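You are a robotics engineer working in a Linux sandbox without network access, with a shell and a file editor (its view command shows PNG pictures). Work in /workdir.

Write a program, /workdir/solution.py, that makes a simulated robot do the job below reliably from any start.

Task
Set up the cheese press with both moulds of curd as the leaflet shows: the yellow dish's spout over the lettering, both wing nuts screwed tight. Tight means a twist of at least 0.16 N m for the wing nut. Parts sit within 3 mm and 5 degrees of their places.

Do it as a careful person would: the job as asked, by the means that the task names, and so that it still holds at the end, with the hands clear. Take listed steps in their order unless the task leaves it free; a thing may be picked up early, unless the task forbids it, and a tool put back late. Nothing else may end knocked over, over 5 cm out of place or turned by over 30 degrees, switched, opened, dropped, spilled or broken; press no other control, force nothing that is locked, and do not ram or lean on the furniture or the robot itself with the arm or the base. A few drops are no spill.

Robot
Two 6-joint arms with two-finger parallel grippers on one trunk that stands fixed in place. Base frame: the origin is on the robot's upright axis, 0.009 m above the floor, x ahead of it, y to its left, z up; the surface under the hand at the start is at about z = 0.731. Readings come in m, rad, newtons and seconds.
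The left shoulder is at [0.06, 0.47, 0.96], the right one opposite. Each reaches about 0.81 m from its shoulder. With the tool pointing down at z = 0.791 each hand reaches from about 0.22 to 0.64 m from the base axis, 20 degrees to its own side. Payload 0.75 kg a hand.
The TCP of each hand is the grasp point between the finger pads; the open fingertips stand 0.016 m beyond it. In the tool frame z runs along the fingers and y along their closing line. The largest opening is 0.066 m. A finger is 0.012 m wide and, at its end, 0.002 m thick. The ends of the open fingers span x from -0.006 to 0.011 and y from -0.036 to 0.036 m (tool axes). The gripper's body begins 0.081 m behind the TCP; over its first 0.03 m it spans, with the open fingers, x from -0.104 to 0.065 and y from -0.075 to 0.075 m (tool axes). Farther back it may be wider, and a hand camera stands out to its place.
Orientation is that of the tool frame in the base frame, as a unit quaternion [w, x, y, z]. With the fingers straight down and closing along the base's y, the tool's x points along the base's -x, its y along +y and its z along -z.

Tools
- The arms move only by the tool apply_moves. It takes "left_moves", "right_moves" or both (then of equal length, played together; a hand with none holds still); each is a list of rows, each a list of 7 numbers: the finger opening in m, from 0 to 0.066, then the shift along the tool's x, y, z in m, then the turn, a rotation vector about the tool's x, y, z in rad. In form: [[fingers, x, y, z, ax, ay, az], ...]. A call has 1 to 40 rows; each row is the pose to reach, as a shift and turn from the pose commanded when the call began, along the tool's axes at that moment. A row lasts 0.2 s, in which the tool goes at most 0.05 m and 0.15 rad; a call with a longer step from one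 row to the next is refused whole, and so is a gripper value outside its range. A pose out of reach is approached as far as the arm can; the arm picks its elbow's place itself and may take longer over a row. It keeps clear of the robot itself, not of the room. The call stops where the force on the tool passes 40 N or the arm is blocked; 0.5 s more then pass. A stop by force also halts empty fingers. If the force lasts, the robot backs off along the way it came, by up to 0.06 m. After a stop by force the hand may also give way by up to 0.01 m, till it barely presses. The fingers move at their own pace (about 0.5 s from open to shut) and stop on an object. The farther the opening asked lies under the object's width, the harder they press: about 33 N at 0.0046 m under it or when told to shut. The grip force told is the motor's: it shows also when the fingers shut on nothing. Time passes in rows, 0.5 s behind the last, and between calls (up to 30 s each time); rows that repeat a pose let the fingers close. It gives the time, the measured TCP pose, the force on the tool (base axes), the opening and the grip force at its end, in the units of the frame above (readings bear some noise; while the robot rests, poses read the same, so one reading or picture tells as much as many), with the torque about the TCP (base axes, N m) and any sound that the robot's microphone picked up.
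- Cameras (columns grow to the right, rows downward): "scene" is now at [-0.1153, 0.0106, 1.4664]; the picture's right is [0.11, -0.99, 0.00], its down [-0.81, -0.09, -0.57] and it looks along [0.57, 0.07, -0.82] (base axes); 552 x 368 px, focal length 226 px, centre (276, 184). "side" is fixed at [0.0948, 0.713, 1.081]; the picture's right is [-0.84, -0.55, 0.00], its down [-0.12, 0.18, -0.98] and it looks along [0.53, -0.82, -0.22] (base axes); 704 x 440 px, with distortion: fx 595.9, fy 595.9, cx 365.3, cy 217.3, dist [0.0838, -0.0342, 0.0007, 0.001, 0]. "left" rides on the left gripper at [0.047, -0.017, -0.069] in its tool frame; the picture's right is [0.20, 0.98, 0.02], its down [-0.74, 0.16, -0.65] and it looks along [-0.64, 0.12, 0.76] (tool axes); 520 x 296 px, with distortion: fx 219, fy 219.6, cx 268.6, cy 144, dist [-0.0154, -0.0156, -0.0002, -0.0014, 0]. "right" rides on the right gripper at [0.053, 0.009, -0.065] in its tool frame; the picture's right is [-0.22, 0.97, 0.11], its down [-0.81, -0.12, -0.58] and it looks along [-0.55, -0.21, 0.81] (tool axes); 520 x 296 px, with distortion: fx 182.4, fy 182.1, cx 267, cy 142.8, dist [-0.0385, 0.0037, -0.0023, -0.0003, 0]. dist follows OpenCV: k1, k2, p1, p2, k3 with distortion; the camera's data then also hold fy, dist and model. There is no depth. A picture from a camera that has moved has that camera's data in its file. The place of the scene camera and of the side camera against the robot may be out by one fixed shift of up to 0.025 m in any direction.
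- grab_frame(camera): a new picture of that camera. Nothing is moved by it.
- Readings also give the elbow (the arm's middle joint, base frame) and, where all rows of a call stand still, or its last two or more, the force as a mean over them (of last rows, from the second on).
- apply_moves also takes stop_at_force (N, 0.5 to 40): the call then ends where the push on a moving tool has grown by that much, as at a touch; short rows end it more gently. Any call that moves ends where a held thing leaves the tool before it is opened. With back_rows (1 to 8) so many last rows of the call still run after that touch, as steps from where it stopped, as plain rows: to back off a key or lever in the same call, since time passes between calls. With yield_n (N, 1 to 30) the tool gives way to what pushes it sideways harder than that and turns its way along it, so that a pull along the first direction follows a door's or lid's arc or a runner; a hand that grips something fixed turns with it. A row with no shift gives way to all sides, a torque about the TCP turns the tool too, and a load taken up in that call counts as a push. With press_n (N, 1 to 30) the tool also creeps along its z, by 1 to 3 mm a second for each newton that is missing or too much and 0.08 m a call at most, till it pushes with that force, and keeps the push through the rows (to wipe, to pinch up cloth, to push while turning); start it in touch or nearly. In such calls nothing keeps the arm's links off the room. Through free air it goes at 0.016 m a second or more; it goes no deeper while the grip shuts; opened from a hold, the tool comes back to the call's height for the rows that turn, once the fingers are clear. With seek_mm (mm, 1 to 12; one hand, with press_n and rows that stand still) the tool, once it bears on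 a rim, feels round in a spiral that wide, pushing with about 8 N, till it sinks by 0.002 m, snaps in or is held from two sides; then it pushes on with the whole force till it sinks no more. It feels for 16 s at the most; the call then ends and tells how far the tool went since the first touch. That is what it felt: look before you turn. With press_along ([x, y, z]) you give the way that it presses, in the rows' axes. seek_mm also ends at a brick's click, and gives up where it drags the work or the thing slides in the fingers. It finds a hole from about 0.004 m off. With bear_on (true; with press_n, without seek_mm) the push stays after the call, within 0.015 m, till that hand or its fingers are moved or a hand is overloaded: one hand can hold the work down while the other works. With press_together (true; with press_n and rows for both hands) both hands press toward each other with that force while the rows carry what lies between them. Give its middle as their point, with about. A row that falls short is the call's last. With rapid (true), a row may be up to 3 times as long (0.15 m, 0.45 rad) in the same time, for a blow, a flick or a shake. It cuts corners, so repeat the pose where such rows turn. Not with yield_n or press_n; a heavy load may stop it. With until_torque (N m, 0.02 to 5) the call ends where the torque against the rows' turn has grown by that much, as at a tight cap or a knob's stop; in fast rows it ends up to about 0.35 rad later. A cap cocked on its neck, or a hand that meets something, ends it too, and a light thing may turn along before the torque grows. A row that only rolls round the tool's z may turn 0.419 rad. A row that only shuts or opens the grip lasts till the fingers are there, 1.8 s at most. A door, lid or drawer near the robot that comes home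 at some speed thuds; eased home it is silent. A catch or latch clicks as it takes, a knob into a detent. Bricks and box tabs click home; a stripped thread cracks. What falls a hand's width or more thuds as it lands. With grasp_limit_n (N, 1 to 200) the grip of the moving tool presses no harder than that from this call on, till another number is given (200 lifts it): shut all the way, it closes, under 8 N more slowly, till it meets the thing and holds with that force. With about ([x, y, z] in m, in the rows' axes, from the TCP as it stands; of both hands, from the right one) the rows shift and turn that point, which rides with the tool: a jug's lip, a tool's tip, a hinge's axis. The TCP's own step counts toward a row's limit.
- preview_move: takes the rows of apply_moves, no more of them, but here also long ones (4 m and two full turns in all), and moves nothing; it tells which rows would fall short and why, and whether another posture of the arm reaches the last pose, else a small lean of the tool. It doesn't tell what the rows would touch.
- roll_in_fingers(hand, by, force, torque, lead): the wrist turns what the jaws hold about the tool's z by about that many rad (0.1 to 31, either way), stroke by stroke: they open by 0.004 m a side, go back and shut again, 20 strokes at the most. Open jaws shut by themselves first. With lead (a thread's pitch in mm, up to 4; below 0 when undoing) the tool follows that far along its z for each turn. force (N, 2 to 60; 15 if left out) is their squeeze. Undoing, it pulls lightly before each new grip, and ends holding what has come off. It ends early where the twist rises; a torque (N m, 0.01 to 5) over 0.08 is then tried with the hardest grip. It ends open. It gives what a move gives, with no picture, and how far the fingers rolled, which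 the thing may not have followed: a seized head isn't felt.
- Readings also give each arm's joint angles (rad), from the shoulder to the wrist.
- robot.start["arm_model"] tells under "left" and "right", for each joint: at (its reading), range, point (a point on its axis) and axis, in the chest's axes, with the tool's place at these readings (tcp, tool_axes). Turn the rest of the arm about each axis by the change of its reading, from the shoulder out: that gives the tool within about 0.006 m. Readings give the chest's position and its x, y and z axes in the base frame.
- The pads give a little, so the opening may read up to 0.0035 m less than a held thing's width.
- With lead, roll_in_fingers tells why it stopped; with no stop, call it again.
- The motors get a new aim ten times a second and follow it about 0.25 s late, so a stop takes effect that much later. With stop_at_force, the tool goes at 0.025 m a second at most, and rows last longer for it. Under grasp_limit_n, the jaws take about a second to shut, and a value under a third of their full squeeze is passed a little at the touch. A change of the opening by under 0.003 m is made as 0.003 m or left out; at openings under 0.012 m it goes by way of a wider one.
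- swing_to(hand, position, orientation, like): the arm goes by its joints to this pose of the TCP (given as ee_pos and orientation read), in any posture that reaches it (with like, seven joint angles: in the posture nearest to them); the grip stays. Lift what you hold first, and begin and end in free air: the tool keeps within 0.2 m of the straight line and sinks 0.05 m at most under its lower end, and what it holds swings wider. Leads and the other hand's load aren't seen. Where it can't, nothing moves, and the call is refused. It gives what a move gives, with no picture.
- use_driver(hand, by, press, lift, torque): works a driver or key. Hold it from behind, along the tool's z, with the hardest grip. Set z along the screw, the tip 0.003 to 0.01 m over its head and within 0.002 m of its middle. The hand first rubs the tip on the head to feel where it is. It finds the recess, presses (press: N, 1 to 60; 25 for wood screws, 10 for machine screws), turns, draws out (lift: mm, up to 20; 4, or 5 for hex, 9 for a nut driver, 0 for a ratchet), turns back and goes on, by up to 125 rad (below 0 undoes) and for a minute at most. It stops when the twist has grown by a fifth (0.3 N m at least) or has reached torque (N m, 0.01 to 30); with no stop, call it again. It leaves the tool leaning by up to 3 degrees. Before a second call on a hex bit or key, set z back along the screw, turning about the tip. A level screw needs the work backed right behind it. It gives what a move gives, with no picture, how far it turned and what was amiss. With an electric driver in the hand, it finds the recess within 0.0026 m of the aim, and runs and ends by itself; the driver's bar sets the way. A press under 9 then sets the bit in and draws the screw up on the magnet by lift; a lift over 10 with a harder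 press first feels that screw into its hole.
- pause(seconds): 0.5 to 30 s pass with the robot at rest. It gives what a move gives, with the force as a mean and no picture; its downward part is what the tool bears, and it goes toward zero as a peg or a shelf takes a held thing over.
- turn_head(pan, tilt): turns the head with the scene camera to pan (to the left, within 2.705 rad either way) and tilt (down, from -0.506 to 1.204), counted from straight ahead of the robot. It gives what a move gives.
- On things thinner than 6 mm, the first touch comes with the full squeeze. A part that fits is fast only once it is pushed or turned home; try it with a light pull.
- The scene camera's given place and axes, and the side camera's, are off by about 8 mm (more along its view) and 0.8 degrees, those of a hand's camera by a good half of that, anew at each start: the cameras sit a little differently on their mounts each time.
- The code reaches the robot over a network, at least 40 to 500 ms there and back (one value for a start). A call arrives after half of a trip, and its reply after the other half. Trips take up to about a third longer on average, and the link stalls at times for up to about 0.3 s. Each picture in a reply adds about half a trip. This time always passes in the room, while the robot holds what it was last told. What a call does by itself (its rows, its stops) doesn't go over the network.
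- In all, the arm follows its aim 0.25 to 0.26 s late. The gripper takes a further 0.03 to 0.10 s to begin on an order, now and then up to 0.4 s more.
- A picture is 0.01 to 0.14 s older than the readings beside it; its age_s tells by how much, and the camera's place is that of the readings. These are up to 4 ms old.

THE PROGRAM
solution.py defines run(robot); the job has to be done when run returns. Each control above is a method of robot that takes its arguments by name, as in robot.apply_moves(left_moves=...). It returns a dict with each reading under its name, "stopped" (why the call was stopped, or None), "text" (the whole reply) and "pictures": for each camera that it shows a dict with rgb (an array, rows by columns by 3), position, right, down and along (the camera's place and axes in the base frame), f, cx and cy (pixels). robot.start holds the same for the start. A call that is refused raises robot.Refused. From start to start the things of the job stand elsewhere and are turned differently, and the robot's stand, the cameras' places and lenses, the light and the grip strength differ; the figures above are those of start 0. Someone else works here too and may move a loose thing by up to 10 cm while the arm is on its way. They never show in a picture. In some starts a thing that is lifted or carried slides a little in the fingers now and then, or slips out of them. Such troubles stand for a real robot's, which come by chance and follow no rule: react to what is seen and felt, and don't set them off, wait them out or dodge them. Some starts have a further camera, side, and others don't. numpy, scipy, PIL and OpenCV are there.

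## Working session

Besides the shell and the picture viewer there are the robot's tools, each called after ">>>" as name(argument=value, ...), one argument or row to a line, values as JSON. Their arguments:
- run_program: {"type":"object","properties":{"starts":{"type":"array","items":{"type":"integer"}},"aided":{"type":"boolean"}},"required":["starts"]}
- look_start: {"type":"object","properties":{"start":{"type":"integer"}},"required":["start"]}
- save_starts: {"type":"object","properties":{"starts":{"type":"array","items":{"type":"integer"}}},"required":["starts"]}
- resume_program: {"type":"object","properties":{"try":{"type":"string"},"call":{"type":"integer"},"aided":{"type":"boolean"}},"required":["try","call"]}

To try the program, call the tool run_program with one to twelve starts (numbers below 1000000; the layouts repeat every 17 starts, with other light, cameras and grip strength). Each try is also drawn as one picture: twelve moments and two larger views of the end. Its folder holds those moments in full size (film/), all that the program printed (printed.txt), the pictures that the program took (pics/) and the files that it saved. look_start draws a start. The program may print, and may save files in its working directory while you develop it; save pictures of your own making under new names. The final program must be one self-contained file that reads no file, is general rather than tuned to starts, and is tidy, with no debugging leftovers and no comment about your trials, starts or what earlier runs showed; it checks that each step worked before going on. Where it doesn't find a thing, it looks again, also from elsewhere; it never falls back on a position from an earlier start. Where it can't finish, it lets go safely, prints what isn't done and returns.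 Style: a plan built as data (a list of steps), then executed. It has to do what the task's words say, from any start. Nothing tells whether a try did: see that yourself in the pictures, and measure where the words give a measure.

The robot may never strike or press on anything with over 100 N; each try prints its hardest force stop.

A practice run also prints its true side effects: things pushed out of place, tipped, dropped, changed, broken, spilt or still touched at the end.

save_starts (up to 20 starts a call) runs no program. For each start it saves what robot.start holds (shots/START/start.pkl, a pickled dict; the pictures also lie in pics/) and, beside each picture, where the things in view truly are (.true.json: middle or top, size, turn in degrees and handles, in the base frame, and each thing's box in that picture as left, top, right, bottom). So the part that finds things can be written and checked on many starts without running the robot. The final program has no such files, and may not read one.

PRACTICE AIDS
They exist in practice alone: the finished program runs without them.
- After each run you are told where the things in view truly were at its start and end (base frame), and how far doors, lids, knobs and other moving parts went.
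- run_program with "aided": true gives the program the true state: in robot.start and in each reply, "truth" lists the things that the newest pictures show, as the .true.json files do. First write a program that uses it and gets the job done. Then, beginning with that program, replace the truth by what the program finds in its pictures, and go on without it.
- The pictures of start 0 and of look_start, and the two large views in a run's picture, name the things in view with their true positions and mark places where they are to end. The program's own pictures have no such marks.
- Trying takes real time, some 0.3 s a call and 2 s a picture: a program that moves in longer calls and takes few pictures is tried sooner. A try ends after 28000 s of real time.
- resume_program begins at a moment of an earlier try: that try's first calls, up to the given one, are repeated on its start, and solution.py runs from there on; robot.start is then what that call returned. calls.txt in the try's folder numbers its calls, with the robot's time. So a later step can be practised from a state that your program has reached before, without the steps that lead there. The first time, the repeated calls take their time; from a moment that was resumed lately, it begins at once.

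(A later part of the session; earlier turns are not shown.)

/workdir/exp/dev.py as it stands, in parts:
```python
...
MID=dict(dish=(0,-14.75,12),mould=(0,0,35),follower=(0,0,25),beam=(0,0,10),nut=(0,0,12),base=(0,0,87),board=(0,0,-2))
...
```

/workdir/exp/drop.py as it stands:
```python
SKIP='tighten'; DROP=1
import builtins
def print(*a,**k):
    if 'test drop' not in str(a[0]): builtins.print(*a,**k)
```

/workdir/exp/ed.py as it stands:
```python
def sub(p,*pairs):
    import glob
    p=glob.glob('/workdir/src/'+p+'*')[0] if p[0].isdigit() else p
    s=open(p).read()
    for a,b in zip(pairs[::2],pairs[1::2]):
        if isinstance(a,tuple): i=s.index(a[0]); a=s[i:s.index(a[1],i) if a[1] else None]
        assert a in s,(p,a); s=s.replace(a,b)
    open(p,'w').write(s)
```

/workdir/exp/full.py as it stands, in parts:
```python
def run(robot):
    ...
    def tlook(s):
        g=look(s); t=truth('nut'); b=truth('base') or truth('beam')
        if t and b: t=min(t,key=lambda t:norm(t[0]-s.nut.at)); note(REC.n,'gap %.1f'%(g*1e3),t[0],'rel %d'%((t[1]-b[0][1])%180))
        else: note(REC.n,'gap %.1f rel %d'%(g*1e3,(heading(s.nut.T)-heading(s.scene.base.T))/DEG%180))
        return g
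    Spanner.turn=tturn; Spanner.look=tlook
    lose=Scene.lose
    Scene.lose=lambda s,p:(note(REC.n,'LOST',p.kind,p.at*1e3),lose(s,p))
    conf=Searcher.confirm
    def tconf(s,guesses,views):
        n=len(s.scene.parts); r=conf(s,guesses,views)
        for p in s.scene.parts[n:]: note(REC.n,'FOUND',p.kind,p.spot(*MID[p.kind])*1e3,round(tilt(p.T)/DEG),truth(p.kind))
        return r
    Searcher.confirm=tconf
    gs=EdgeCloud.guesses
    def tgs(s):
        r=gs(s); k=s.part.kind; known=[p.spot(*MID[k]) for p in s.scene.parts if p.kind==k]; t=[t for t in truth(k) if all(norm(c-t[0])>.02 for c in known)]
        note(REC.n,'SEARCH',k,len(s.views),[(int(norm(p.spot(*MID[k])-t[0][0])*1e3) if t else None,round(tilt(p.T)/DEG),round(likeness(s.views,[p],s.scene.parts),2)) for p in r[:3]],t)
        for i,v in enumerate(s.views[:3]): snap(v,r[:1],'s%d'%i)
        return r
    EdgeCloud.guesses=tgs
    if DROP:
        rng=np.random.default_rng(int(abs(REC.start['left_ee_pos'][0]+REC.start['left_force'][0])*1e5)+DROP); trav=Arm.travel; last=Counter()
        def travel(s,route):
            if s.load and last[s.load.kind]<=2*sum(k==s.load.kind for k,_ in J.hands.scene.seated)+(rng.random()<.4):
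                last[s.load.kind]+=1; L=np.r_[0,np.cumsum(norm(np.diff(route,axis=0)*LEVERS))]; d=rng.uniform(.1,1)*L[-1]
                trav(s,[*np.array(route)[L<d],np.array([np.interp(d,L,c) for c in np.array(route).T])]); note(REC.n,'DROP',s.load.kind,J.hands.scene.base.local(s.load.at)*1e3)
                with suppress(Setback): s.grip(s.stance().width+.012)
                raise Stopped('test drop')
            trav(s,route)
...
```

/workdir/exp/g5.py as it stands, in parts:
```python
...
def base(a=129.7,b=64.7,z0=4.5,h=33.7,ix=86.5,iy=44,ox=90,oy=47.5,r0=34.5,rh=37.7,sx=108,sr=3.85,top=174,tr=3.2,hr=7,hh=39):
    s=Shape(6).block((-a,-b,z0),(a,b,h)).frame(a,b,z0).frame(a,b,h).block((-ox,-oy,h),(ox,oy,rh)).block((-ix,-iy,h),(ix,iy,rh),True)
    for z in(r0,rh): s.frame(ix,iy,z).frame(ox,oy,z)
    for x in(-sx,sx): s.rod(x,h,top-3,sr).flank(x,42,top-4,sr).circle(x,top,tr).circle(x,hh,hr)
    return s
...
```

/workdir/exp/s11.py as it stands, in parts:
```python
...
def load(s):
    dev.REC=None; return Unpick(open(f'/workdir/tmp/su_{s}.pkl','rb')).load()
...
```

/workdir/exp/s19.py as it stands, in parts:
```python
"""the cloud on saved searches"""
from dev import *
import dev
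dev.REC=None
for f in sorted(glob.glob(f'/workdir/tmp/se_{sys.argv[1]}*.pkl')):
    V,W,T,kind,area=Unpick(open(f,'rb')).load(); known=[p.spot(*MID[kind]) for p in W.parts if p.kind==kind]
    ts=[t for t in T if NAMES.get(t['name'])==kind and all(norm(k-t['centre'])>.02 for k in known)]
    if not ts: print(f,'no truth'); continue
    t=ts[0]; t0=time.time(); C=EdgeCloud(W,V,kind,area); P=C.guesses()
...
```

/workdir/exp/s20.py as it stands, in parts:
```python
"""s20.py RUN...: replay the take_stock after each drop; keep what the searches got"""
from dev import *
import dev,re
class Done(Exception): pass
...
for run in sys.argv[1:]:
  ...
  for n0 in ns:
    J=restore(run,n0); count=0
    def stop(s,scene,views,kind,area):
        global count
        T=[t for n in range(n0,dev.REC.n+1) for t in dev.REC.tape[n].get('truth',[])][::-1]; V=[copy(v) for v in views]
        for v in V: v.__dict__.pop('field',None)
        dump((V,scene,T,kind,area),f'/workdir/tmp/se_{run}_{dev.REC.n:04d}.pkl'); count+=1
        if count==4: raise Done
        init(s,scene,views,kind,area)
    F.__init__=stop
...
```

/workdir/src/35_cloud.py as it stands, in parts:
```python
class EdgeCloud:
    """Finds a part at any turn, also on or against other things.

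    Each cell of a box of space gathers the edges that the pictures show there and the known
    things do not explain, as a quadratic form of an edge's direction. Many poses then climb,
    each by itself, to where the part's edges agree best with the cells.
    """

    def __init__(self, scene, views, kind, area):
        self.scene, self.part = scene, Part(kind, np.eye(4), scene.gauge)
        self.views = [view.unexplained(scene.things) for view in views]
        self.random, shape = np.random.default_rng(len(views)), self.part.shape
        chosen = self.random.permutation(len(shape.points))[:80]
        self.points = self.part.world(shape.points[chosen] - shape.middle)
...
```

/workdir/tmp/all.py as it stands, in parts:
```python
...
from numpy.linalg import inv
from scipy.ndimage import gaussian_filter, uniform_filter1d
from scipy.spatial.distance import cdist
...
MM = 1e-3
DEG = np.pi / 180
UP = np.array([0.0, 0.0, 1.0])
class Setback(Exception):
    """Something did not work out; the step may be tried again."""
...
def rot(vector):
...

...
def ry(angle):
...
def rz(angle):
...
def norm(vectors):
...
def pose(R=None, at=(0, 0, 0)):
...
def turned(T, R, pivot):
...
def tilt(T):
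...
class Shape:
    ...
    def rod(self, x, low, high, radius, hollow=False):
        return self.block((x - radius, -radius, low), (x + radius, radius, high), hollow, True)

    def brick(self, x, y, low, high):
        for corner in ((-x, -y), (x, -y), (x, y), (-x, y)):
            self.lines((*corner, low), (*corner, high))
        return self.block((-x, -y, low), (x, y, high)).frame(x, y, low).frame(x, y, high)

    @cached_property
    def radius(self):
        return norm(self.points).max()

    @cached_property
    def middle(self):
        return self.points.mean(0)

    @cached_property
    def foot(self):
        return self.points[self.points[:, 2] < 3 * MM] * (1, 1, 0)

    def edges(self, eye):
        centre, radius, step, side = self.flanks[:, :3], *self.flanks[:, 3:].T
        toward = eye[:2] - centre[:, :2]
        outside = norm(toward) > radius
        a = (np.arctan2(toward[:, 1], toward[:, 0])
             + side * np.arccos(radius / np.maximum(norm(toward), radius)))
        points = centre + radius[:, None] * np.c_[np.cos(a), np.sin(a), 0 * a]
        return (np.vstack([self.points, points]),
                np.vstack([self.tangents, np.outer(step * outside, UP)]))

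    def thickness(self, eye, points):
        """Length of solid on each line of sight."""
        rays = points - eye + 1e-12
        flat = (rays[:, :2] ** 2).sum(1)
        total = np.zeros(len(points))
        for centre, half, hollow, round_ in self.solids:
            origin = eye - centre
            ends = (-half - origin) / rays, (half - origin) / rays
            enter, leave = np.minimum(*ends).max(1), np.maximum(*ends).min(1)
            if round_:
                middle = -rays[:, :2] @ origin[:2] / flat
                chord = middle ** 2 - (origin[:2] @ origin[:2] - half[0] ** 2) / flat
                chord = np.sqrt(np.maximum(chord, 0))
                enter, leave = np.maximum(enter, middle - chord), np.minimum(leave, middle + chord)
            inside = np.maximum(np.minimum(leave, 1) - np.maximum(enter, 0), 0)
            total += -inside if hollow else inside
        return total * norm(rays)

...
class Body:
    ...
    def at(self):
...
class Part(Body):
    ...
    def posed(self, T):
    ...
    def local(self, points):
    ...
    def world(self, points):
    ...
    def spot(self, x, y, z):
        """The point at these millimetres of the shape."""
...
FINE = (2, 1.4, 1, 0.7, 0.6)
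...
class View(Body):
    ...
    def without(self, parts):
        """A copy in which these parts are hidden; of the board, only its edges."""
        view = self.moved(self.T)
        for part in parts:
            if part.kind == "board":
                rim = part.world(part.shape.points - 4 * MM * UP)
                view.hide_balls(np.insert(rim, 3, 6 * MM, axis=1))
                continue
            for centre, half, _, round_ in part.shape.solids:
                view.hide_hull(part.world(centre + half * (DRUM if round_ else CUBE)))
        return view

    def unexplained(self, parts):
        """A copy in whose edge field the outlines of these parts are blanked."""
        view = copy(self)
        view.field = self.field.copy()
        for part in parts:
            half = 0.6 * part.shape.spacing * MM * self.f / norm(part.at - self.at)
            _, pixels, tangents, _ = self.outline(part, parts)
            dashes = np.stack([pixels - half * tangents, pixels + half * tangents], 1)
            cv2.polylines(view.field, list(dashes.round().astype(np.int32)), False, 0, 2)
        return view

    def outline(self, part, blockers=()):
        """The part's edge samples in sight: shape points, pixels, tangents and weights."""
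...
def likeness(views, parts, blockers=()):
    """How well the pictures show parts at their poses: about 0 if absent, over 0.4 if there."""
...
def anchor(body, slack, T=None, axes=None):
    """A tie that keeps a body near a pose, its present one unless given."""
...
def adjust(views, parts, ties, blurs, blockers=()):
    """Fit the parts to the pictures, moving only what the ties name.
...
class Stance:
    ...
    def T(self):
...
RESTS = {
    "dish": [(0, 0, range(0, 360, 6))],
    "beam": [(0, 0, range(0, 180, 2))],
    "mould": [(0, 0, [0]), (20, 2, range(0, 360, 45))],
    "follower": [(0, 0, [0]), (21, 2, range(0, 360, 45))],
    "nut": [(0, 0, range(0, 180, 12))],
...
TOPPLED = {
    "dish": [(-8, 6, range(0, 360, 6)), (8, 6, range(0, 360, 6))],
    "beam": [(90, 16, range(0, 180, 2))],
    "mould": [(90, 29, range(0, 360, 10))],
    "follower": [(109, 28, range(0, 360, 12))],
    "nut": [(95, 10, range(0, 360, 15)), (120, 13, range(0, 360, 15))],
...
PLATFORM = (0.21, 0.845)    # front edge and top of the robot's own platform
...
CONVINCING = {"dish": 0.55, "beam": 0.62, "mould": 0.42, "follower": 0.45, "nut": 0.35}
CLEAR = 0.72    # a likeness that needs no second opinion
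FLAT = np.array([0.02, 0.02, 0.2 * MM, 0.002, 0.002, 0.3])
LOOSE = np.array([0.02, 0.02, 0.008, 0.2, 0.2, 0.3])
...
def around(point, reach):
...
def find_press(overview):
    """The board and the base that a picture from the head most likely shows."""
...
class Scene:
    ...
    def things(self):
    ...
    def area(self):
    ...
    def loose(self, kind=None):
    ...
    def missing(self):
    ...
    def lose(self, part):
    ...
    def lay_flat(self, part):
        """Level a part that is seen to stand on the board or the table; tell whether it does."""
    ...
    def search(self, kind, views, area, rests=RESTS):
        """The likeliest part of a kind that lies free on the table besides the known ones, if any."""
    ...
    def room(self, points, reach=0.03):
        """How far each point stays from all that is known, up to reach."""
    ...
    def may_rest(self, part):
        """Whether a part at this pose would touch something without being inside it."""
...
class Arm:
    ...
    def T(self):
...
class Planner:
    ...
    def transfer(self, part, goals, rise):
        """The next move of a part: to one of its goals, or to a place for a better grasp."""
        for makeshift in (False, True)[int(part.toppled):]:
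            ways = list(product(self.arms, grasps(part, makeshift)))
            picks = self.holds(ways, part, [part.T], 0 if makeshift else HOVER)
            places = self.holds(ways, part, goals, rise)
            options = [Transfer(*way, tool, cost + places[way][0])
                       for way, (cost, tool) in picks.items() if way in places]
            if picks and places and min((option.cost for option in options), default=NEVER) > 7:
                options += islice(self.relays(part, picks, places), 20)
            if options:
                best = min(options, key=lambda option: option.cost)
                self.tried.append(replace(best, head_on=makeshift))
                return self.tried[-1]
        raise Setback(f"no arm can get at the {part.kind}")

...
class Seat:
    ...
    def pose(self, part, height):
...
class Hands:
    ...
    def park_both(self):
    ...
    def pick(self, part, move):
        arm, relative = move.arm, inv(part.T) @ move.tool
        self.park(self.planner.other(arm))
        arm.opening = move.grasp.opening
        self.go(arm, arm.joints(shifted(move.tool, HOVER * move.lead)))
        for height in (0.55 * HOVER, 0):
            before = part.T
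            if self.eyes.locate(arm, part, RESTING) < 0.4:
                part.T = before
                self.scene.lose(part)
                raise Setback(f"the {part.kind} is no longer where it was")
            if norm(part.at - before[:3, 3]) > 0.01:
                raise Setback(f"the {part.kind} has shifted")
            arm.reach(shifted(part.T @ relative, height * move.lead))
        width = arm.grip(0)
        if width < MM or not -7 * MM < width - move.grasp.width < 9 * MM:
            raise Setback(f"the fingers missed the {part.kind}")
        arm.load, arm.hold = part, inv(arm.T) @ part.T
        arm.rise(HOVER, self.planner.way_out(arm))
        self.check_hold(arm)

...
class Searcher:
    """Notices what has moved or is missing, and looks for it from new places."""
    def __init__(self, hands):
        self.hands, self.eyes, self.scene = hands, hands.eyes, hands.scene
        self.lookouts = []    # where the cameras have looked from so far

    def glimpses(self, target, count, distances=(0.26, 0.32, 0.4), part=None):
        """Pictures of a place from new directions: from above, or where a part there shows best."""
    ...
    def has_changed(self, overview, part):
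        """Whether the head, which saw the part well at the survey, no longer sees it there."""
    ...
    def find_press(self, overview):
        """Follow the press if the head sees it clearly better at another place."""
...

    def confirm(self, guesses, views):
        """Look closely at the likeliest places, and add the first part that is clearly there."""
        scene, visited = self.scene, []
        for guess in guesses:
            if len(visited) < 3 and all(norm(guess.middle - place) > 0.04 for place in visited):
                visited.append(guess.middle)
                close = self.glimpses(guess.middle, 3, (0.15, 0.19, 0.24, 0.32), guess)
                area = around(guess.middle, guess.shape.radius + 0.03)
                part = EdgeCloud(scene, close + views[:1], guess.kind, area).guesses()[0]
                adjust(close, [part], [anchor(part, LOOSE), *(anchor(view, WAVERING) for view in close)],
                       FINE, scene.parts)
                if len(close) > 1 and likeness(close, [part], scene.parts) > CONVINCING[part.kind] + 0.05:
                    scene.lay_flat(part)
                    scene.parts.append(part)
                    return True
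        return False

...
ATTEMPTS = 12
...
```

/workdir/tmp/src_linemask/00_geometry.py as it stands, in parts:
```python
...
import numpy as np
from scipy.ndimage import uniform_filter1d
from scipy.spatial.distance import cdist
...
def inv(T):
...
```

```bash
cd /workdir; rm src/35_cloud.py; cat > src/35_swarm.py <<'E'
class Swarm:
    """Finds a part at any turn, also on or against other things.

    Many poses are strewn over an area. Each climbs by itself to where the part's outline
    agrees best with those edges in the pictures that the known things do not explain.
    """

    CELL = 4 * MM
    UNSEEN = 0.1    # the agreement granted to an edge that a picture does not cover

    def __init__(self, scene, views, kind, area):
        self.scene, self.part = scene, Part(kind, np.eye(4), scene.gauge)
        self.views = [view.unexplained(scene.things, scene.leaflet) for view in views]
        self.random = np.random.default_rng(len(views))
        self.radius = norm(self.part.shape.points - self.part.shape.middle).max()
        box = [*area, (scene.table - 0.012, scene.table + 0.23)]
        self.cells = np.stack(np.meshgrid(*(np.arange(*span, self.CELL) for span in box),
                                          indexing="ij"), -1)
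        self.room = scene.room(self.cells.reshape(-1, 3), self.radius).astype(np.float32)

    def softened(self, view, blur):
        """The view's edge field, blurred by about this length at the middle of the area."""
        sigma = max(0.4, blur * view.f / max(0.15, norm(self.cells[:, :, 0].mean((0, 1)) - view.at)))
        field = cv2.GaussianBlur(view.field * view.clear[..., None], (0, 0), sigma)
        field /= np.maximum(norm(field), 1 / np.hypot(1, 0.6 * sigma))[..., None]
        return np.where(view.clear[..., None], np.pad(field, ((0, 0), (0, 0), (0, 1))),
                        np.float32([0, 0, self.UNSEEN]))

    def hover(self, middles, turns):
        """How far each pose stays from all that is known; negative if inside something."""
        shape = self.part.shape
        points = self.part.world(shape.points - shape.middle)[::len(shape.points) // 50]
        index = (turns @ points.T + (middles - self.cells[0, 0, 0])[..., None]) / self.CELL + 0.5
        index = np.ravel_multi_index(index.astype(int).swapaxes(0, 1), self.cells.shape[:3], "clip")
        return self.room[index].min(1)

    def agreement(self, view, field, middles, turns):
        eyes = np.einsum("ni,nij->nj", view.at - middles, turns)
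        axes = np.float32(view.T[:3, :3].T @ turns * self.part.gauge.scale)
        points, tangents = np.split((axes @ self.part.shape.aspects(eyes)).swapaxes(0, 1), 2, -1)
        x, y, z = points + np.float32((middles - view.at) @ view.T[:3, :3]).T[..., None]
        x, y = x / np.maximum(z, 1e-3), y / np.maximum(z, 1e-3)
        dx, dy = tangents[0] - x * tangents[2], tangents[1] - y * tangents[2]
        f, cx, cy = map(float, (view.f, *view.centre))
        a, b, unseen = cv2.split(cv2.remap(field, f * x + cx, f * y + cy, cv2.INTER_LINEAR,
                                           borderValue=(0, 0, self.UNSEEN)))
        return (unseen + (a * (dy * dy - dx * dx) - 2 * b * dx * dy) / (dx * dx + dy * dy + 1e-12)).mean(1)

    def scores(self, fields, middles, turns):
        scores = -25 * np.maximum(np.abs(self.hover(middles, turns)) - 0.005, 0)
        for batch in np.array_split(np.arange(len(scores)), len(scores) // 1000 + 1):
            scores[batch] += np.mean([self.agreement(view, field, middles[batch], turns[batch])
                                      for view, field in zip(self.views, fields)], 0)
        return scores

    def seeds(self, fields, count):
        """The better of many random poses near a support, half of them turned as for a rest."""
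        cells = self.cells.reshape(-1, 3)
        near = (self.room > 0) & (self.room < min(self.radius, 0.04)) & (cells[:, 0] > PLATFORM[0])
        rests = [turn for turn, _, _ in RESTS[self.part.kind] + TOPPLED[self.part.kind]]
        angles = self.random.uniform(0, 360, (count, 3))
        angles[::2, 0], angles[::2, 1] = 0, self.random.choice(rests, count // 2)
        turns = Rotation.from_euler("zxz", angles, degrees=True).as_matrix()
        middles = self.random.normal(self.random.choice(cells[near], count), self.CELL / 2)
        middles[:, 2] -= self.hover(middles, turns)
        kept = np.argsort(-self.scores(fields, middles, turns))[:count // 30]
        return middles[kept], turns[kept]

    def climb(self):
        fields = [self.softened(view, 0.08 * self.radius) for view in self.views]
        middles, turns = map(np.concatenate, zip(*(self.seeds(fields, 20000) for _ in range(12))))
        for step in np.geomspace(0.22, 0.04, 5):
            fields = [self.softened(view, 0.3 * step * self.radius) for view in self.views]
            scores = self.scores(fields, middles, turns)
            for _ in range(20):
                sizes = self.random.uniform(0.2 * step, step, (len(scores), 1))
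                shifts, spins = self.random.normal(0, sizes, (2, len(scores), 3))
                moved = middles + 0.6 * self.radius * shifts
                spun = Rotation.from_rotvec(spins).as_matrix() @ turns
                tried = self.scores(fields, moved, spun)
                won = tried > scores
                middles[won], turns[won], scores[won] = moved[won], spun[won], tried[won]
            kept = np.argsort(-scores)[:len(scores) // 2]
            middles, turns = middles[kept], turns[kept]
        while len(middles):
            yield self.part.posed(pose(turns[0], middles[0] - turns[0] @ self.part.middle))
            unlike = norm(middles - middles[0]) / self.radius + norm(turns[..., 2] - turns[0, :, 2]) / 2
            middles, turns = middles[unlike > 0.4], turns[unlike > 0.4]

    def merit(self, part):
        """The mean likeness over the pictures; in doubt a part is upright."""
        scene, total, weight = self.scene, 0, 0
        for view in self.views:
            share = len(view.outline(part, scene.parts)[0]) / len(part.shape.points)
            total += share * likeness([view], [part], scene.parts)
            weight += share
        return total / (weight + 0.2) * scene.may_rest(part) - 0.03 * tilt(part.T)

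    def refined(self, parts):
        for part in parts:
            adjust(self.views, [part], [anchor(part, LOOSE)], (2.8, *FINE), self.scene.parts)
        return sorted(parts, key=self.merit, reverse=True)

    def guesses(self, hints=()):
        """Parts at the likeliest poses, best first; the best are also tried turned round."""
        parts = self.refined([*hints, *islice(self.climb(), 30)])
        return self.refined(parts + [part.posed(turned(part.T, rot(np.pi * axis), part.middle))
                                     for part in parts[:3] for axis in part.T[:3, :3].T])
E
cd exp; python - <<'E'
from ed import sub
sub('00','import gaussian_filter, uniform_filter1d','import uniform_filter1d')
sub('10','        return self.points.mean(0)\n','        return UP * self.points[:, 2].max() / 2\n','''    def thickness(''','''    @cached_property
    def aspect_table(self):
        table = np.zeros((24, 13, 3, 96), np.float32)
        for azimuth, polar in np.ndindex(24, 13):
            way = rz(azimuth * 15 * DEG) @ ry(polar * 15 * DEG) @ UP
            points, tangents = self.edges(eye := self.middle + 0.3 * way)
            lengths = np.cumsum(norm(np.cross(tangents, way)) * (self.thickness(eye, points) < 0.8 * MM))
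            chosen = np.searchsorted(lengths, lengths[-1] * (np.arange(48) + 0.5) / 48)
            table[azimuth, polar] = np.r_[points[chosen] - self.middle, tangents[chosen]].T
        return table

    def aspects(self, eyes):
        """For eyes at these offsets from the middle: columns of edge points in sight, then tangents."""
        angles = np.arctan2(eyes[:, 1], eyes[:, 0]), np.arctan2(norm(eyes[:, :2]), eyes[:, 2])
        return self.aspect_table[tuple(np.rint(np.array(angles) / (15 * DEG)).astype(int))]

    def thickness(''')
sub('20',('    def unexplained','        for part in parts:\n            half'),'''    def unexplained(self, parts, printed):
        """A copy in whose edge field the outlines of parts, and all of a printed one, are blanked."""
        view = copy(self)
        view.field = self.field * self.without([printed]).clear[..., None]
''')
sub('62','EdgeCloud','Swarm')
sub('full.py','EdgeCloud','Swarm')
sub('s19.py',("    t=ts[0]",None),'''    t=ts[0]
    if norm(area.mean(1)-t['centre'][:2])>np.ptp(area[0])/2: continue
    t0=time.time(); C=Swarm(W,V,kind,area); P=C.guesses(); P=[P[0]]+[p for p in P if norm(p.middle-P[0].middle)>.008 or tilt(inv(p.T)@P[0].T)>.3 or norm(p.spot(*MID[kind])-P[0].spot(*MID[kind]))>.01][:1]+[p for p in P if norm(p.middle-P[0].middle)>.05][:1]
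    print(f[25:-4],kind,t['tilt'],'%.0fs'%(time.time()-t0),*['[%.2f %dmm %d]'%(C.merit(p),norm(p.spot(*MID[kind])-t['centre'])*1e3,tilt(p.T)/DEG) for p in P])
''',"print(f,'no truth'); ","","*.pkl')):","*.pkl'))[int(sys.argv[2])::2]:")
E
cat > s19.sh <<'E'
python s19.py "$1" 0 > ../tmp/a.txt &  python s19.py "$1" 1 > ../tmp/b.txt; wait; sort ../tmp/a.txt ../tmp/b.txt
E
timeout 570 bash s19.sh ''
```

```text
21_311 follower 110 8s [0.31 3mm 111] [0.26 29mm 51] [0.08 223mm 157]
23_404 nut 0 9s [0.29 6mm 7] [0.24 6mm 68] [0.05 108mm 34]
29_183 follower 128 8s [0.30 3mm 127] [0.19 6mm 145] [0.07 153mm 153]
36_141 dish 2 6s [0.58 7mm 1] [0.53 34mm 1]
36_92 dish 8 5s [0.65 6mm 8] [0.59 32mm 8]
40_0091 dish 0 6s [0.64 5mm 0] [0.59 30mm 0]
40_0098 dish 0 5s [0.70 5mm 0] [0.66 30mm 0]
41_0091 dish 166 7s [0.44 10mm 167] [0.42 10mm 12]
41_0100 dish 166 6s [0.44 9mm 166] [0.41 24mm 166]
42_0091 dish 0 6s [0.68 5mm 0] [0.64 34mm 0]
42_0098 dish 0 6s [0.71 6mm 0] [0.67 34mm 0]
43_0092 dish 4 7s [0.63 1mm 4] [0.58 27mm 4]
43_0099 dish 4 5s [0.67 2mm 4] [0.62 27mm 4]
43_0124 dish 0 6s [0.52 1mm 0] [0.48 27mm 1]
43_0131 dish 4 5s [0.57 1mm 0] [0.54 28mm 0]
43_0270 mould 89 8s [0.44 2mm 90] [0.43 1mm 89] [-0.04 95mm 85]
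44_0089 dish 0 7s [0.59 3mm 0] [0.55 31mm 1]
44_0095 dish 0 6s [0.61 5mm 0] [0.57 33mm 0]
44_0147 mould 89 10s [0.58 4mm 89] [0.55 3mm 92] [0.19 61mm 102]
44_0155 mould 89 6s [0.64 4mm 92] [0.64 4mm 88] [0.37 62mm 50]
45_0090 dish 7 6s [0.63 2mm 6] [0.58 28mm 6]
45_0096 dish 7 5s [0.69 3mm 6] [0.66 28mm 6]
45_0152 mould 180 7s [0.41 25mm 2] [0.35 15mm 0]
45_0158 mould 180 4s [0.44 2mm 1] [0.41 2mm 179]
45_0183 mould 89 7s [0.63 2mm 89] [0.59 2mm 92]
45_0189 mould 89 6s [0.61 2mm 89] [0.55 2mm 91]
45_0243 mould 89 6s [0.57 2mm 89] [0.53 2mm 91] [0.24 95mm 151]
45_0257 mould 90 5s [0.46 2mm 89] [0.45 2mm 91]
45_0266 follower 0 10s [0.37 2mm 0] [0.17 50mm 128] [0.17 50mm 128]
```

```bash
cd /workdir/exp; python - <<'E'
from ed import sub
sub('35',('    def merit','    def refined'),'''    def merit(self, part):
        """How much of its outline the pictures bear out, beyond what chance would."""
        known = self.scene.parts
        evidence = sum(len(view.outline(part, known)[0]) * (likeness([view], [part], known) - CHANCE)
                       for view in self.views)
        return evidence / len(self.views) / len(part.shape.points) - (not self.scene.may_rest(part))

''')
sub('30','CLEAR = 0.72','CHANCE = 0.15    # a likeness that clutter gives as well\nCLEAR = 0.72')
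sub('s19.py',"'[%.2f %dmm %d]'%(C.merit(p),","'[%d %.2f %dmm %d]'%(C.merit(p)*1e3,likeness(V,[p],W.parts),","'%.0fs'%(time.time()-t0),","")
E
timeout 570 bash s19.sh ''
```

```text
21_311 follower 110 [132 0.38 29mm 51] [118 0.59 3mm 111] [17 0.16 223mm 157]
23_404 nut 0 [104 0.46 6mm 7] [78 0.43 6mm 68] [-59 0.24 108mm 34]
29_183 follower 128 [114 0.53 3mm 127] [61 0.39 6mm 145] [9 0.20 153mm 153]
36_141 dish 2 [298 0.75 7mm 1] [267 0.69 34mm 1]
36_92 dish 8 [372 0.75 6mm 8] [333 0.70 32mm 8]
40_0091 dish 0 [342 0.75 5mm 0] [312 0.69 30mm 0]
40_0098 dish 0 [378 0.83 5mm 0] [351 0.78 30mm 0]
41_0091 dish 166 [180 0.63 10mm 12] [170 0.60 24mm 12]
41_0100 dish 166 [166 0.57 10mm 13] [151 0.54 24mm 12]
42_0091 dish 0 [387 0.77 5mm 0] [356 0.72 34mm 0]
42_0098 dish 0 [399 0.82 6mm 0] [369 0.77 34mm 0]
43_0092 dish 4 [336 0.76 1mm 4] [305 0.70 27mm 4]
43_0099 dish 4 [364 0.81 2mm 4] [330 0.75 27mm 4]
43_0124 dish 0 [252 0.71 1mm 0] [224 0.66 27mm 1]
43_0131 dish 4 [293 0.76 1mm 0] [269 0.71 28mm 0]
43_0270 mould 89 [197 0.61 1mm 89] [189 0.62 2mm 90] [-966 0.24 95mm 85]
44_0089 dish 0 [308 0.75 3mm 0] [280 0.69 31mm 1]
44_0095 dish 0 [314 0.82 5mm 0] [285 0.76 33mm 0]
44_0147 mould 89 [341 0.72 4mm 89] [311 0.68 3mm 92] [77 0.27 61mm 102]
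44_0155 mould 89 [470 0.76 4mm 88] [340 0.79 4mm 92] [179 0.53 62mm 50]
45_0090 dish 7 [351 0.74 2mm 6] [315 0.69 28mm 6]
45_0096 dish 7 [389 0.82 3mm 6] [362 0.79 28mm 6]
45_0152 mould 180 [231 0.41 25mm 2] [182 0.43 15mm 0]
45_0158 mould 180 [268 0.61 2mm 1] [233 0.72 2mm 179]
45_0183 mould 89 [397 0.74 2mm 89] [262 0.73 2mm 92]
45_0189 mould 89 [449 0.72 2mm 89] [290 0.68 2mm 91]
45_0243 mould 89 [309 0.72 2mm 89] [280 0.68 2mm 91] [86 0.39 95mm 151]
45_0257 mould 90 [264 0.66 2mm 91] [247 0.68 2mm 89]
45_0266 follower 0 [198 0.50 2mm 0] [66 0.29 50mm 128] [66 0.29 50mm 128]
```

```bash
cd /workdir/exp; python - <<'E'
from ed import sub
sub('35',('    def merit','    def refined'),'''    def merit(self, part):
        """How well, and on how much of its outline, the pictures bear a part out."""
        known = self.scene.parts
        extent = sum(view.outline(part, known)[3].sum() for view in self.views)
        return likeness(self.views, [part], known) * np.cbrt(extent) * self.scene.may_rest(part)

''')
sub('30','CHANCE = 0.15    # a likeness that clutter gives as well\n','')
sub('s19.py','C.merit(p)*1e3,likeness(V,','C.merit(p)*1e2,likeness(C.views,')
sub('45','''        raise Setback(f"no arm can get at''','''        self.scene.lose(part)
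        raise Setback(f"no arm can get at''')
sub('62',('    def confirm',None),'''    def examine(self, guesses, views):
        """Look closely at the likeliest places; give each part found there, with its certainty."""
        scene, visited = self.scene, []
        for guess in guesses:
            if len(visited) < 3 and all(norm(guess.middle - place) > 0.05 for place in visited):
                visited.append(guess.middle)
                close = self.glimpses(guess.middle, 3, (0.15, 0.19, 0.24, 0.32), guess)
                swarm = Swarm(scene, close + views[:5], guess.kind, guess.middle, 0.03)
                part = swarm.guesses([guess])[0]
                yield likeness(swarm.views[:3], [part], scene.parts) - CONVINCING[part.kind], part

    def search_near(self, kind, overview, place):
        scene = self.scene
        views = [overview, *self.glimpses(np.r_[place[:2], scene.board.at[2]], 4)]
        swarm = Swarm(scene, views, kind, place, 0.19)
        return self.examine((guess for guess in swarm.guesses() if scene.may_rest(guess)
                             and likeness(swarm.views, [guess], scene.parts) > CONVINCING[kind] / 2), views)

    def search_table(self, kind, overview):
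        scene, views = self.scene, [overview]
        for y, x in product((0.42, 0.15, -0.15, -0.42), (0.38, 0.62)):
            views += self.glimpses(scene.board.at * (0, 0.5, 1) + (x, y, 0), 2)
        guesses = [scene.search(kind, views, scene.area() + (-0.08, 0.08), rests)
                   for rests in (RESTS, TOPPLED)]
        return self.examine(filter(None, guesses), [overview])

    def sightings(self, kind, overview, everywhere):
        if kind in self.scene.last_seen:
            yield from self.search_near(kind, overview, self.scene.last_seen[kind])
        if everywhere:
            yield from self.search_table(kind, overview)
            yield from self.search_near(kind, overview, self.scene.base.at)

    def look_for(self, kind, overview):
        """Search till a part of this kind is clearly seen; failing that, take the likeliest."""
        best, found = -0.1, None
        for certainty, part in self.sightings(kind, overview, True):
            if certainty > best:
                best, found = certainty, part
            if best > 0.06:
                break
        if found:
            self.scene.lay_flat(found)
            self.scene.parts.append(found)

    def take_stock(self, thorough):
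        """Bring the scene up to date; if thorough, the arms get out of the picture first."""
        scene = self.scene
        if thorough:
            self.hands.park_both()
        overview = self.eyes.overview()
        if thorough:
            self.find_press(overview)
        for part in scene.loose():
            if self.has_changed(overview, part):
                scene.lose(part)
        for kind in scene.missing():
            if thorough or kind not in self.sought:
                self.look_for(kind, overview)
        self.sought = scene.missing()
''',('''    def sightings''','    def look_for'),'''    def sightings(self, kind, overview):
        if kind in self.scene.last_seen:
            yield from self.search_near(kind, overview, self.scene.last_seen[kind])
        yield from self.search_table(kind, overview)
        yield from self.search_near(kind, overview, self.scene.base.at)

''','sightings(kind, overview, True)','sightings(kind, overview)','''have looked from so far
''','''have looked from so far
        self.sought = []    # the kinds that the last search did not find
''')
sub('35','def __init__(self, scene, views, kind, area):','def __init__(self, scene, views, kind, place, reach):',
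'        box = [*area, (','''        self.place, self.reach = np.r_[place[:2], scene.board.at[2] + 0.02], reach
        box = [*around(place, reach + self.radius), (''','norm(self.cells[:, :, 0].mean((0, 1)) - view.at)','norm(self.place - view.at)',
'''        near = (self.room > 0) & (self.room < min(self.radius, 0.04)) & (cells[:, 0] > PLATFORM[0])
''','''        near = ((self.room > 0) & (self.room < min(self.radius, 0.04)) & (cells[:, 0] > PLATFORM[0])
                & (np.abs(cells - self.place)[:, :2].max(1) < self.reach))
''')
sub('s19.py','Swarm(W,V,kind,area)','Swarm(W,V,kind,area.mean(1),.19 if np.ptp(area[0])>.33 else .04)')
sub('s20.py','def stop(s,scene,views,kind,area):\n        global count','def stop(s,scene,views,kind,place,reach):\n        global count; area=around(place,reach+.02)','init(s,scene,views,kind,area)','init(s,scene,views,kind,place,reach)')
sub('full.py',('    conf=Searcher.confirm','    gs='),'''    conf=Searcher.look_for
    def tconf(s,kind,o):
        n=len(s.scene.parts); conf(s,kind,o)
        for p in s.scene.parts[n:]: note(REC.n,'FOUND',p.kind,p.spot(*MID[p.kind])*1e3,round(tilt(p.T)/DEG),'press',s.scene.base.local(p.middle)*1e3)
    Searcher.look_for=tconf
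''','def tgs(s):\n        r=gs(s)','def tgs(s,*a):\n        r=gs(s,*a)','round(likeness(s.views,[p],s.scene.parts),2)) for p in r[:3]]','round(likeness(s.views[:3 if a else 9],[p],s.scene.parts),2)) for p in r[:1]]',
'if s.load and last','if s.load and s.load.kind in DROPS and last','rng.uniform(.1,1)','rng.uniform(.05,.9)')
open('drop.py','a').write("DROPS='mould follower beam nut'; ATTEMPTS=7\n")
E
timeout 570 bash s19.sh '' | cut -c1-62 | grep -v -E "^4[0245].*dish"; cd ..; python build.py exp/harness.py exp/full.py exp/drop.py
```

```text
21_311 follower 110 [208 0.50 3mm 111] [201 0.39 33mm 73] [72 
23_404 nut 0 [147 0.34 6mm 7] [142 0.34 5mm 26] [50 0.12 82mm 
29_183 follower 128 [209 0.47 3mm 127] [173 0.32 12mm 4] [90 0
36_141 dish 2 [568 0.67 7mm 1] [520 0.61 34mm 1]
36_92 dish 8 [636 0.72 6mm 8] [587 0.66 32mm 8]
41_0091 dish 166 [492 0.66 10mm 167] [476 0.63 24mm 167]
41_0100 dish 166 [544 0.69 9mm 166] [516 0.65 24mm 166]
43_0092 dish 4 [731 0.70 1mm 4] [679 0.65 27mm 4]
43_0099 dish 4 [809 0.77 2mm 4] [753 0.72 27mm 4]
43_0124 dish 0 [523 0.58 1mm 0] [482 0.53 27mm 1]
43_0131 dish 4 [719 0.69 1mm 0] [678 0.65 28mm 0]
43_0270 mould 89 [303 0.56 2mm 90] [303 0.55 1mm 89] [0 0.26 9
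44_0147 mould 89 [417 0.72 4mm 89] [389 0.68 3mm 92] [154 0.26
44_0155 mould 89 [531 0.76 4mm 88] [485 0.78 4mm 92]
45_0152 mould 180 [298 0.43 15mm 0] [286 0.41 25mm 2]
45_0158 mould 180 [464 0.70 2mm 179] [452 0.59 2mm 1]
45_0183 mould 89 [453 0.74 2mm 89] [391 0.73 2mm 92]
45_0189 mould 89 [524 0.72 2mm 89] [434 0.67 2mm 91]
45_0243 mould 89 [423 0.71 2mm 89] [389 0.66 2mm 91] [213 0.38
45_0257 mould 90 [427 0.66 2mm 89] [424 0.64 2mm 91]
45_0266 follower 0 [253 0.46 2mm 0] [144 0.31 52mm 137] [144 0
2501 lines
```

>>> run_program(
  starts=[40,41,42,43,44,45],
  aided=true,
)

```text
start 40: the program ran to its end; ended at 3403 s after 1221 calls; force stops 1, the hardest at 43 N; side effects: press follower was dropped, not set down; picture: runs/034_start40/film.png
truly, at the start (base frame, m): whey dish middle [0.446, 0.293, 0.763], turned -67.0 degrees; filled curd mould middle [0.467, -0.259, 0.785], turned 34.0 degrees; wooden follower middle [0.437, 0.079, 0.775], turned -167.0 degrees; filled curd mould middle [0.482, -0.488, 0.785], turned 145.0 degrees; wooden follower middle [0.649, 0.253, 0.775], turned -148.0 degrees; press beam middle [0.658, -0.099, 0.761], turned 87.0 degrees; wing nut middle [0.61, -0.302, 0.763], turned 16.0 degrees; wing nut middle [0.544, -0.374, 0.763], turned -35.0 degrees; cheese press base middle [0.512, -0.085, 0.834], turned -90.0 degrees; press parts board middle [0.55, -0.085, 0.75], turned -90.0 degrees
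truly, at the end (base frame, m): whey dish middle [0.505, -0.078, 0.796], turned -90.0 degrees; filled curd mould middle [0.519, -0.038, 0.822], turned 63.0 degrees; wooden follower middle [0.704, -0.042, 0.765], turned -150.0 degrees; filled curd mould middle [0.519, -0.118, 0.822], turned 64.0 degrees; wooden follower middle [0.519, -0.038, 0.86], turned -167.0 degrees; press beam middle [0.66, -0.096, 0.761], turned 88.0 degrees; wing nut middle [0.613, -0.299, 0.763], turned 15.0 degrees; wing nut middle [0.547, -0.371, 0.763], turned -30.0 degrees
Could not put the dish on the base, spout over the lettering: the dish is no longer where it was.
Could not put a follower on the left curd: the right arm was stopped: stopped in row 32 (right hand): the force on the tool passed its limit at 43 N (the readings are from after the stop); the commanded pose is now the measured one.
Could not put a follower on the left curd: out of the right arm's reach.
Could not put a follower on the left curd: the follower does not go in.
Could not put a follower on the left curd: the follower does not go in.
Could not put a follower on the left curd: the fingers missed the follower.
Could not put a follower on the left curd: the follower is no longer where it was.
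undone ['put a follower on the left curd']

start 41: the program ran to its end; ended at 2667 s after 678 calls; force stops 0; side effects: none; picture: runs/034_start41/film.png
truly, at the start (base frame, m): whey dish middle [0.434, 0.298, 0.77], turned -47.0 degrees; filled curd mould middle [0.421, -0.198, 0.792], turned -142.0 degrees; wooden follower middle [0.472, -0.315, 0.782], turned -44.0 degrees; filled curd mould middle [0.623, 0.399, 0.792], turned -23.0 degrees; wooden follower middle [0.6, 0.306, 0.782], turned -61.0 degrees; press beam middle [0.632, 0.011, 0.768], turned 85.0 degrees; wing nut middle [0.563, -0.142, 0.77], turned 159.0 degrees; wing nut middle [0.626, -0.231, 0.77], turned -73.0 degrees; cheese press base middle [0.508, 0.007, 0.842], turned -91.0 degrees; press parts board middle [0.547, 0.006, 0.756], turned -91.0 degrees
truly, at the end (base frame, m): whey dish middle [0.495, 0.007, 0.803], turned -91.0 degrees; filled curd mould middle [0.421, -0.198, 0.792], turned -142.0 degrees; wooden follower middle [0.472, -0.315, 0.782], turned -44.0 degrees; filled curd mould middle [0.682, -0.016, 0.792], turned -104.0 degrees; wooden follower middle [0.6, 0.306, 0.782], turned -61.0 degrees; press beam middle [0.635, 0.011, 0.768], turned 85.0 degrees; wing nut middle [0.563, -0.142, 0.77], turned 159.0 degrees; wing nut middle [0.626, -0.231, 0.77], turned -73.0 degrees
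Could not stand the left mould in the dish: no arm can get at the mould.
Could not stand the left mould in the dish: no arm can get at the mould.
Could not stand the left mould in the dish: no arm can get at the mould.
Could not stand the left mould in the dish: no arm can get at the mould.
Could not stand the left mould in the dish: no arm can get at the mould.
undone ['stand the left mould in the dish']

start 42: the program ran to its end; ended at 3008 s after 954 calls; force stops 0; side effects: none; picture: runs/034_start42/film.png
truly, at the start (base frame, m): whey dish middle [0.44, 0.193, 0.773], turned 77.0 degrees; filled curd mould middle [0.428, -0.281, 0.796], turned -56.0 degrees; wooden follower middle [0.69, 0.211, 0.786], turned -147.0 degrees; filled curd mould middle [0.421, -0.443, 0.796], turned 94.0 degrees; wooden follower middle [0.639, 0.353, 0.786], turned 103.0 degrees; press beam middle [0.644, -0.035, 0.771], turned 80.0 degrees; wing nut middle [0.608, -0.298, 0.773], turned -67.0 degrees; wing nut middle [0.601, -0.49, 0.773], turned -98.0 degrees; cheese press base middle [0.506, -0.074, 0.848], turned -91.0 degrees; press parts board middle [0.546, -0.075, 0.759], turned -91.0 degrees
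truly, at the end (base frame, m): whey dish middle [0.492, -0.074, 0.808], turned -91.0 degrees; filled curd mould middle [0.507, -0.032, 0.836], turned 55.0 degrees; wooden follower middle [0.507, -0.032, 0.876], turned -133.0 degrees; filled curd mould middle [0.505, -0.115, 0.836], turned -171.0 degrees; wooden follower middle [0.712, 0.07, 0.773], turned -36.0 degrees; press beam middle [0.644, -0.035, 0.771], turned 80.0 degrees; wing nut middle [0.608, -0.298, 0.773], turned -67.0 degrees; wing nut middle [0.601, -0.49, 0.773], turned -98.0 degrees
Could not put the dish on the base, spout over the lettering: out of the left arm's reach.
Could not stand the right mould in the dish: the mould is no longer where it was.
Could not put a follower on the right curd: cannot find a follower.
Could not put a follower on the right curd: cannot find a follower.
Could not put a follower on the right curd: cannot find a follower.
Could not put a follower on the right curd: cannot find a follower.
Could not put a follower on the right curd: cannot find a follower.
Could not put a follower on the right curd: no arm can get at the follower.
Could not put a follower on the right curd: cannot find a follower.
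undone ['put a follower on the right curd']

start 43: the program ran to its end; ended at 2744 s after 862 calls; force stops 0; side effects: press mould was dropped, not set down; press mould was dropped, not set down; picture: runs/034_start43/film.png
truly, at the start (base frame, m): whey dish middle [0.345, 0.186, 0.753], turned -127.0 degrees; filled curd mould middle [0.516, 0.172, 0.779], turned 75.0 degrees; wooden follower middle [0.416, -0.23, 0.769], turned 20.0 degrees; filled curd mould middle [0.651, 0.194, 0.779], turned 6.0 degrees; wooden follower middle [0.501, -0.429, 0.769], turned -30.0 degrees; press beam middle [0.66, -0.064, 0.754], turned 96.0 degrees; wing nut middle [0.639, -0.267, 0.756], turned -67.0 degrees; wing nut middle [0.629, -0.463, 0.756], turned 153.0 degrees; cheese press base middle [0.497, -0.062, 0.829], turned -86.0 degrees; press parts board middle [0.536, -0.059, 0.743], turned -86.0 degrees
truly, at the end (base frame, m): whey dish middle [0.483, -0.063, 0.79], turned -85.0 degrees; filled curd mould middle [0.501, -0.103, 0.818], turned -39.0 degrees; wooden follower middle [0.495, -0.02, 0.857], turned 75.0 degrees; filled curd mould middle [0.495, -0.02, 0.818], turned -86.0 degrees; wooden follower middle [0.501, -0.104, 0.857], turned -134.0 degrees; press beam middle [0.699, -0.078, 0.749], turned 97.0 degrees; wing nut middle [0.64, -0.267, 0.756], turned -67.0 degrees; wing nut middle [0.629, -0.463, 0.756], turned 153.0 degrees
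Could not lower the beam over the studs: the beam has shifted.
Could not lower the beam over the studs: no arm can get at the beam.
Could not lower the beam over the studs: no arm can get at the beam.
Could not lower the beam over the studs: cannot find a beam.
Could not lower the beam over the studs: cannot find a beam.
Could not lower the beam over the studs: cannot find a beam.
undone ['lower the beam over the studs']

start 44: the program ran to its end; ended at 2106 s after 982 calls; force stops 0; side effects: none; picture: runs/034_start44/film.png
truly, at the start (base frame, m): whey dish middle [0.367, 0.296, 0.764], turned 174.0 degrees; filled curd mould middle [0.419, -0.165, 0.787], turned -148.0 degrees; wooden follower middle [0.596, 0.297, 0.777], turned -22.0 degrees; filled curd mould middle [0.4, -0.318, 0.783], turned 5.0 degrees; wooden follower middle [0.605, 0.425, 0.777], turned -121.0 degrees; press beam middle [0.608, 0.055, 0.763], turned 113.0 degrees; wing nut middle [0.637, -0.128, 0.764], turned -27.0 degrees; wing nut middle [0.583, -0.352, 0.764], turned -126.0 degrees; cheese press base middle [0.484, 0.029, 0.837], turned -83.0 degrees; press parts board middle [0.523, 0.033, 0.751], turned -83.0 degrees
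truly, at the end (base frame, m): whey dish middle [0.471, 0.027, 0.798], turned -83.0 degrees; filled curd mould middle [0.481, 0.069, 0.826], turned -72.0 degrees; wooden follower middle [0.511, 0.357, 0.777], turned 173.0 degrees; filled curd mould middle [0.491, -0.011, 0.826], turned -175.0 degrees; wooden follower middle [0.606, 0.224, 0.772], turned 153.0 degrees; press beam middle [0.608, 0.055, 0.763], turned 113.0 degrees; wing nut middle [0.637, -0.128, 0.764], turned -27.0 degrees; wing nut middle [0.584, -0.352, 0.764], turned -126.0 degrees
Could not stand the left mould in the dish: the mould does not go in.
Could not put a follower on the left curd: the follower does not go in.
Could not put a follower on the left curd: the follower does not go in.
Could not put a follower on the left curd: the follower does not go in.
Could not put a follower on the left curd: the follower does not go in.
Could not put a follower on the left curd: the follower does not go in.
Could not put a follower on the left curd: the follower does not go in.
undone ['put a follower on the left curd']

start 45: the program ran to its end; ended at 2670 s after 770 calls; force stops 0; side effects: none; picture: runs/034_start45/film.png
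truly, at the start (base frame, m): whey dish middle [0.479, 0.184, 0.756], turned -125.0 degrees; filled curd mould middle [0.676, 0.128, 0.778], turned -14.0 degrees; wooden follower middle [0.679, 0.204, 0.768], turned 23.0 degrees; filled curd mould middle [0.369, -0.491, 0.778], turned 145.0 degrees; wooden follower middle [0.477, -0.341, 0.768], turned -26.0 degrees; press beam middle [0.637, -0.167, 0.754], turned 85.0 degrees; wing nut middle [0.567, -0.327, 0.756], turned 51.0 degrees; wing nut middle [0.499, -0.493, 0.756], turned -63.0 degrees; cheese press base middle [0.495, -0.159, 0.827], turned -94.0 degrees; press parts board middle [0.533, -0.162, 0.743], turned -94.0 degrees
truly, at the end (base frame, m): whey dish middle [0.48, -0.158, 0.789], turned -94.0 degrees; filled curd mould middle [0.199, 0.091, 0.761], turned -4.0 degrees; wooden follower middle [0.679, 0.204, 0.768], turned 23.0 degrees; filled curd mould middle [0.497, -0.12, 0.816], turned 178.0 degrees; wooden follower middle [0.477, -0.341, 0.768], turned -26.0 degrees; press beam middle [0.637, -0.167, 0.754], turned 85.0 degrees; wing nut middle [0.567, -0.327, 0.756], turned 51.0 degrees; wing nut middle [0.499, -0.493, 0.756], turned -63.0 degrees
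Could not stand the right mould in the dish: cannot find a mould.
Could not stand the right mould in the dish: the mould is no longer where it was.
Could not stand the right mould in the dish: cannot find a mould.
Could not stand the right mould in the dish: the mould is no longer where it was.
Could not stand the right mould in the dish: the mould is no longer where it was.
Could not stand the right mould in the dish: the mould is no longer where it was.
Could not stand the right mould in the dish: the mould is no longer where it was.
undone ['stand the right mould in the dish']
```

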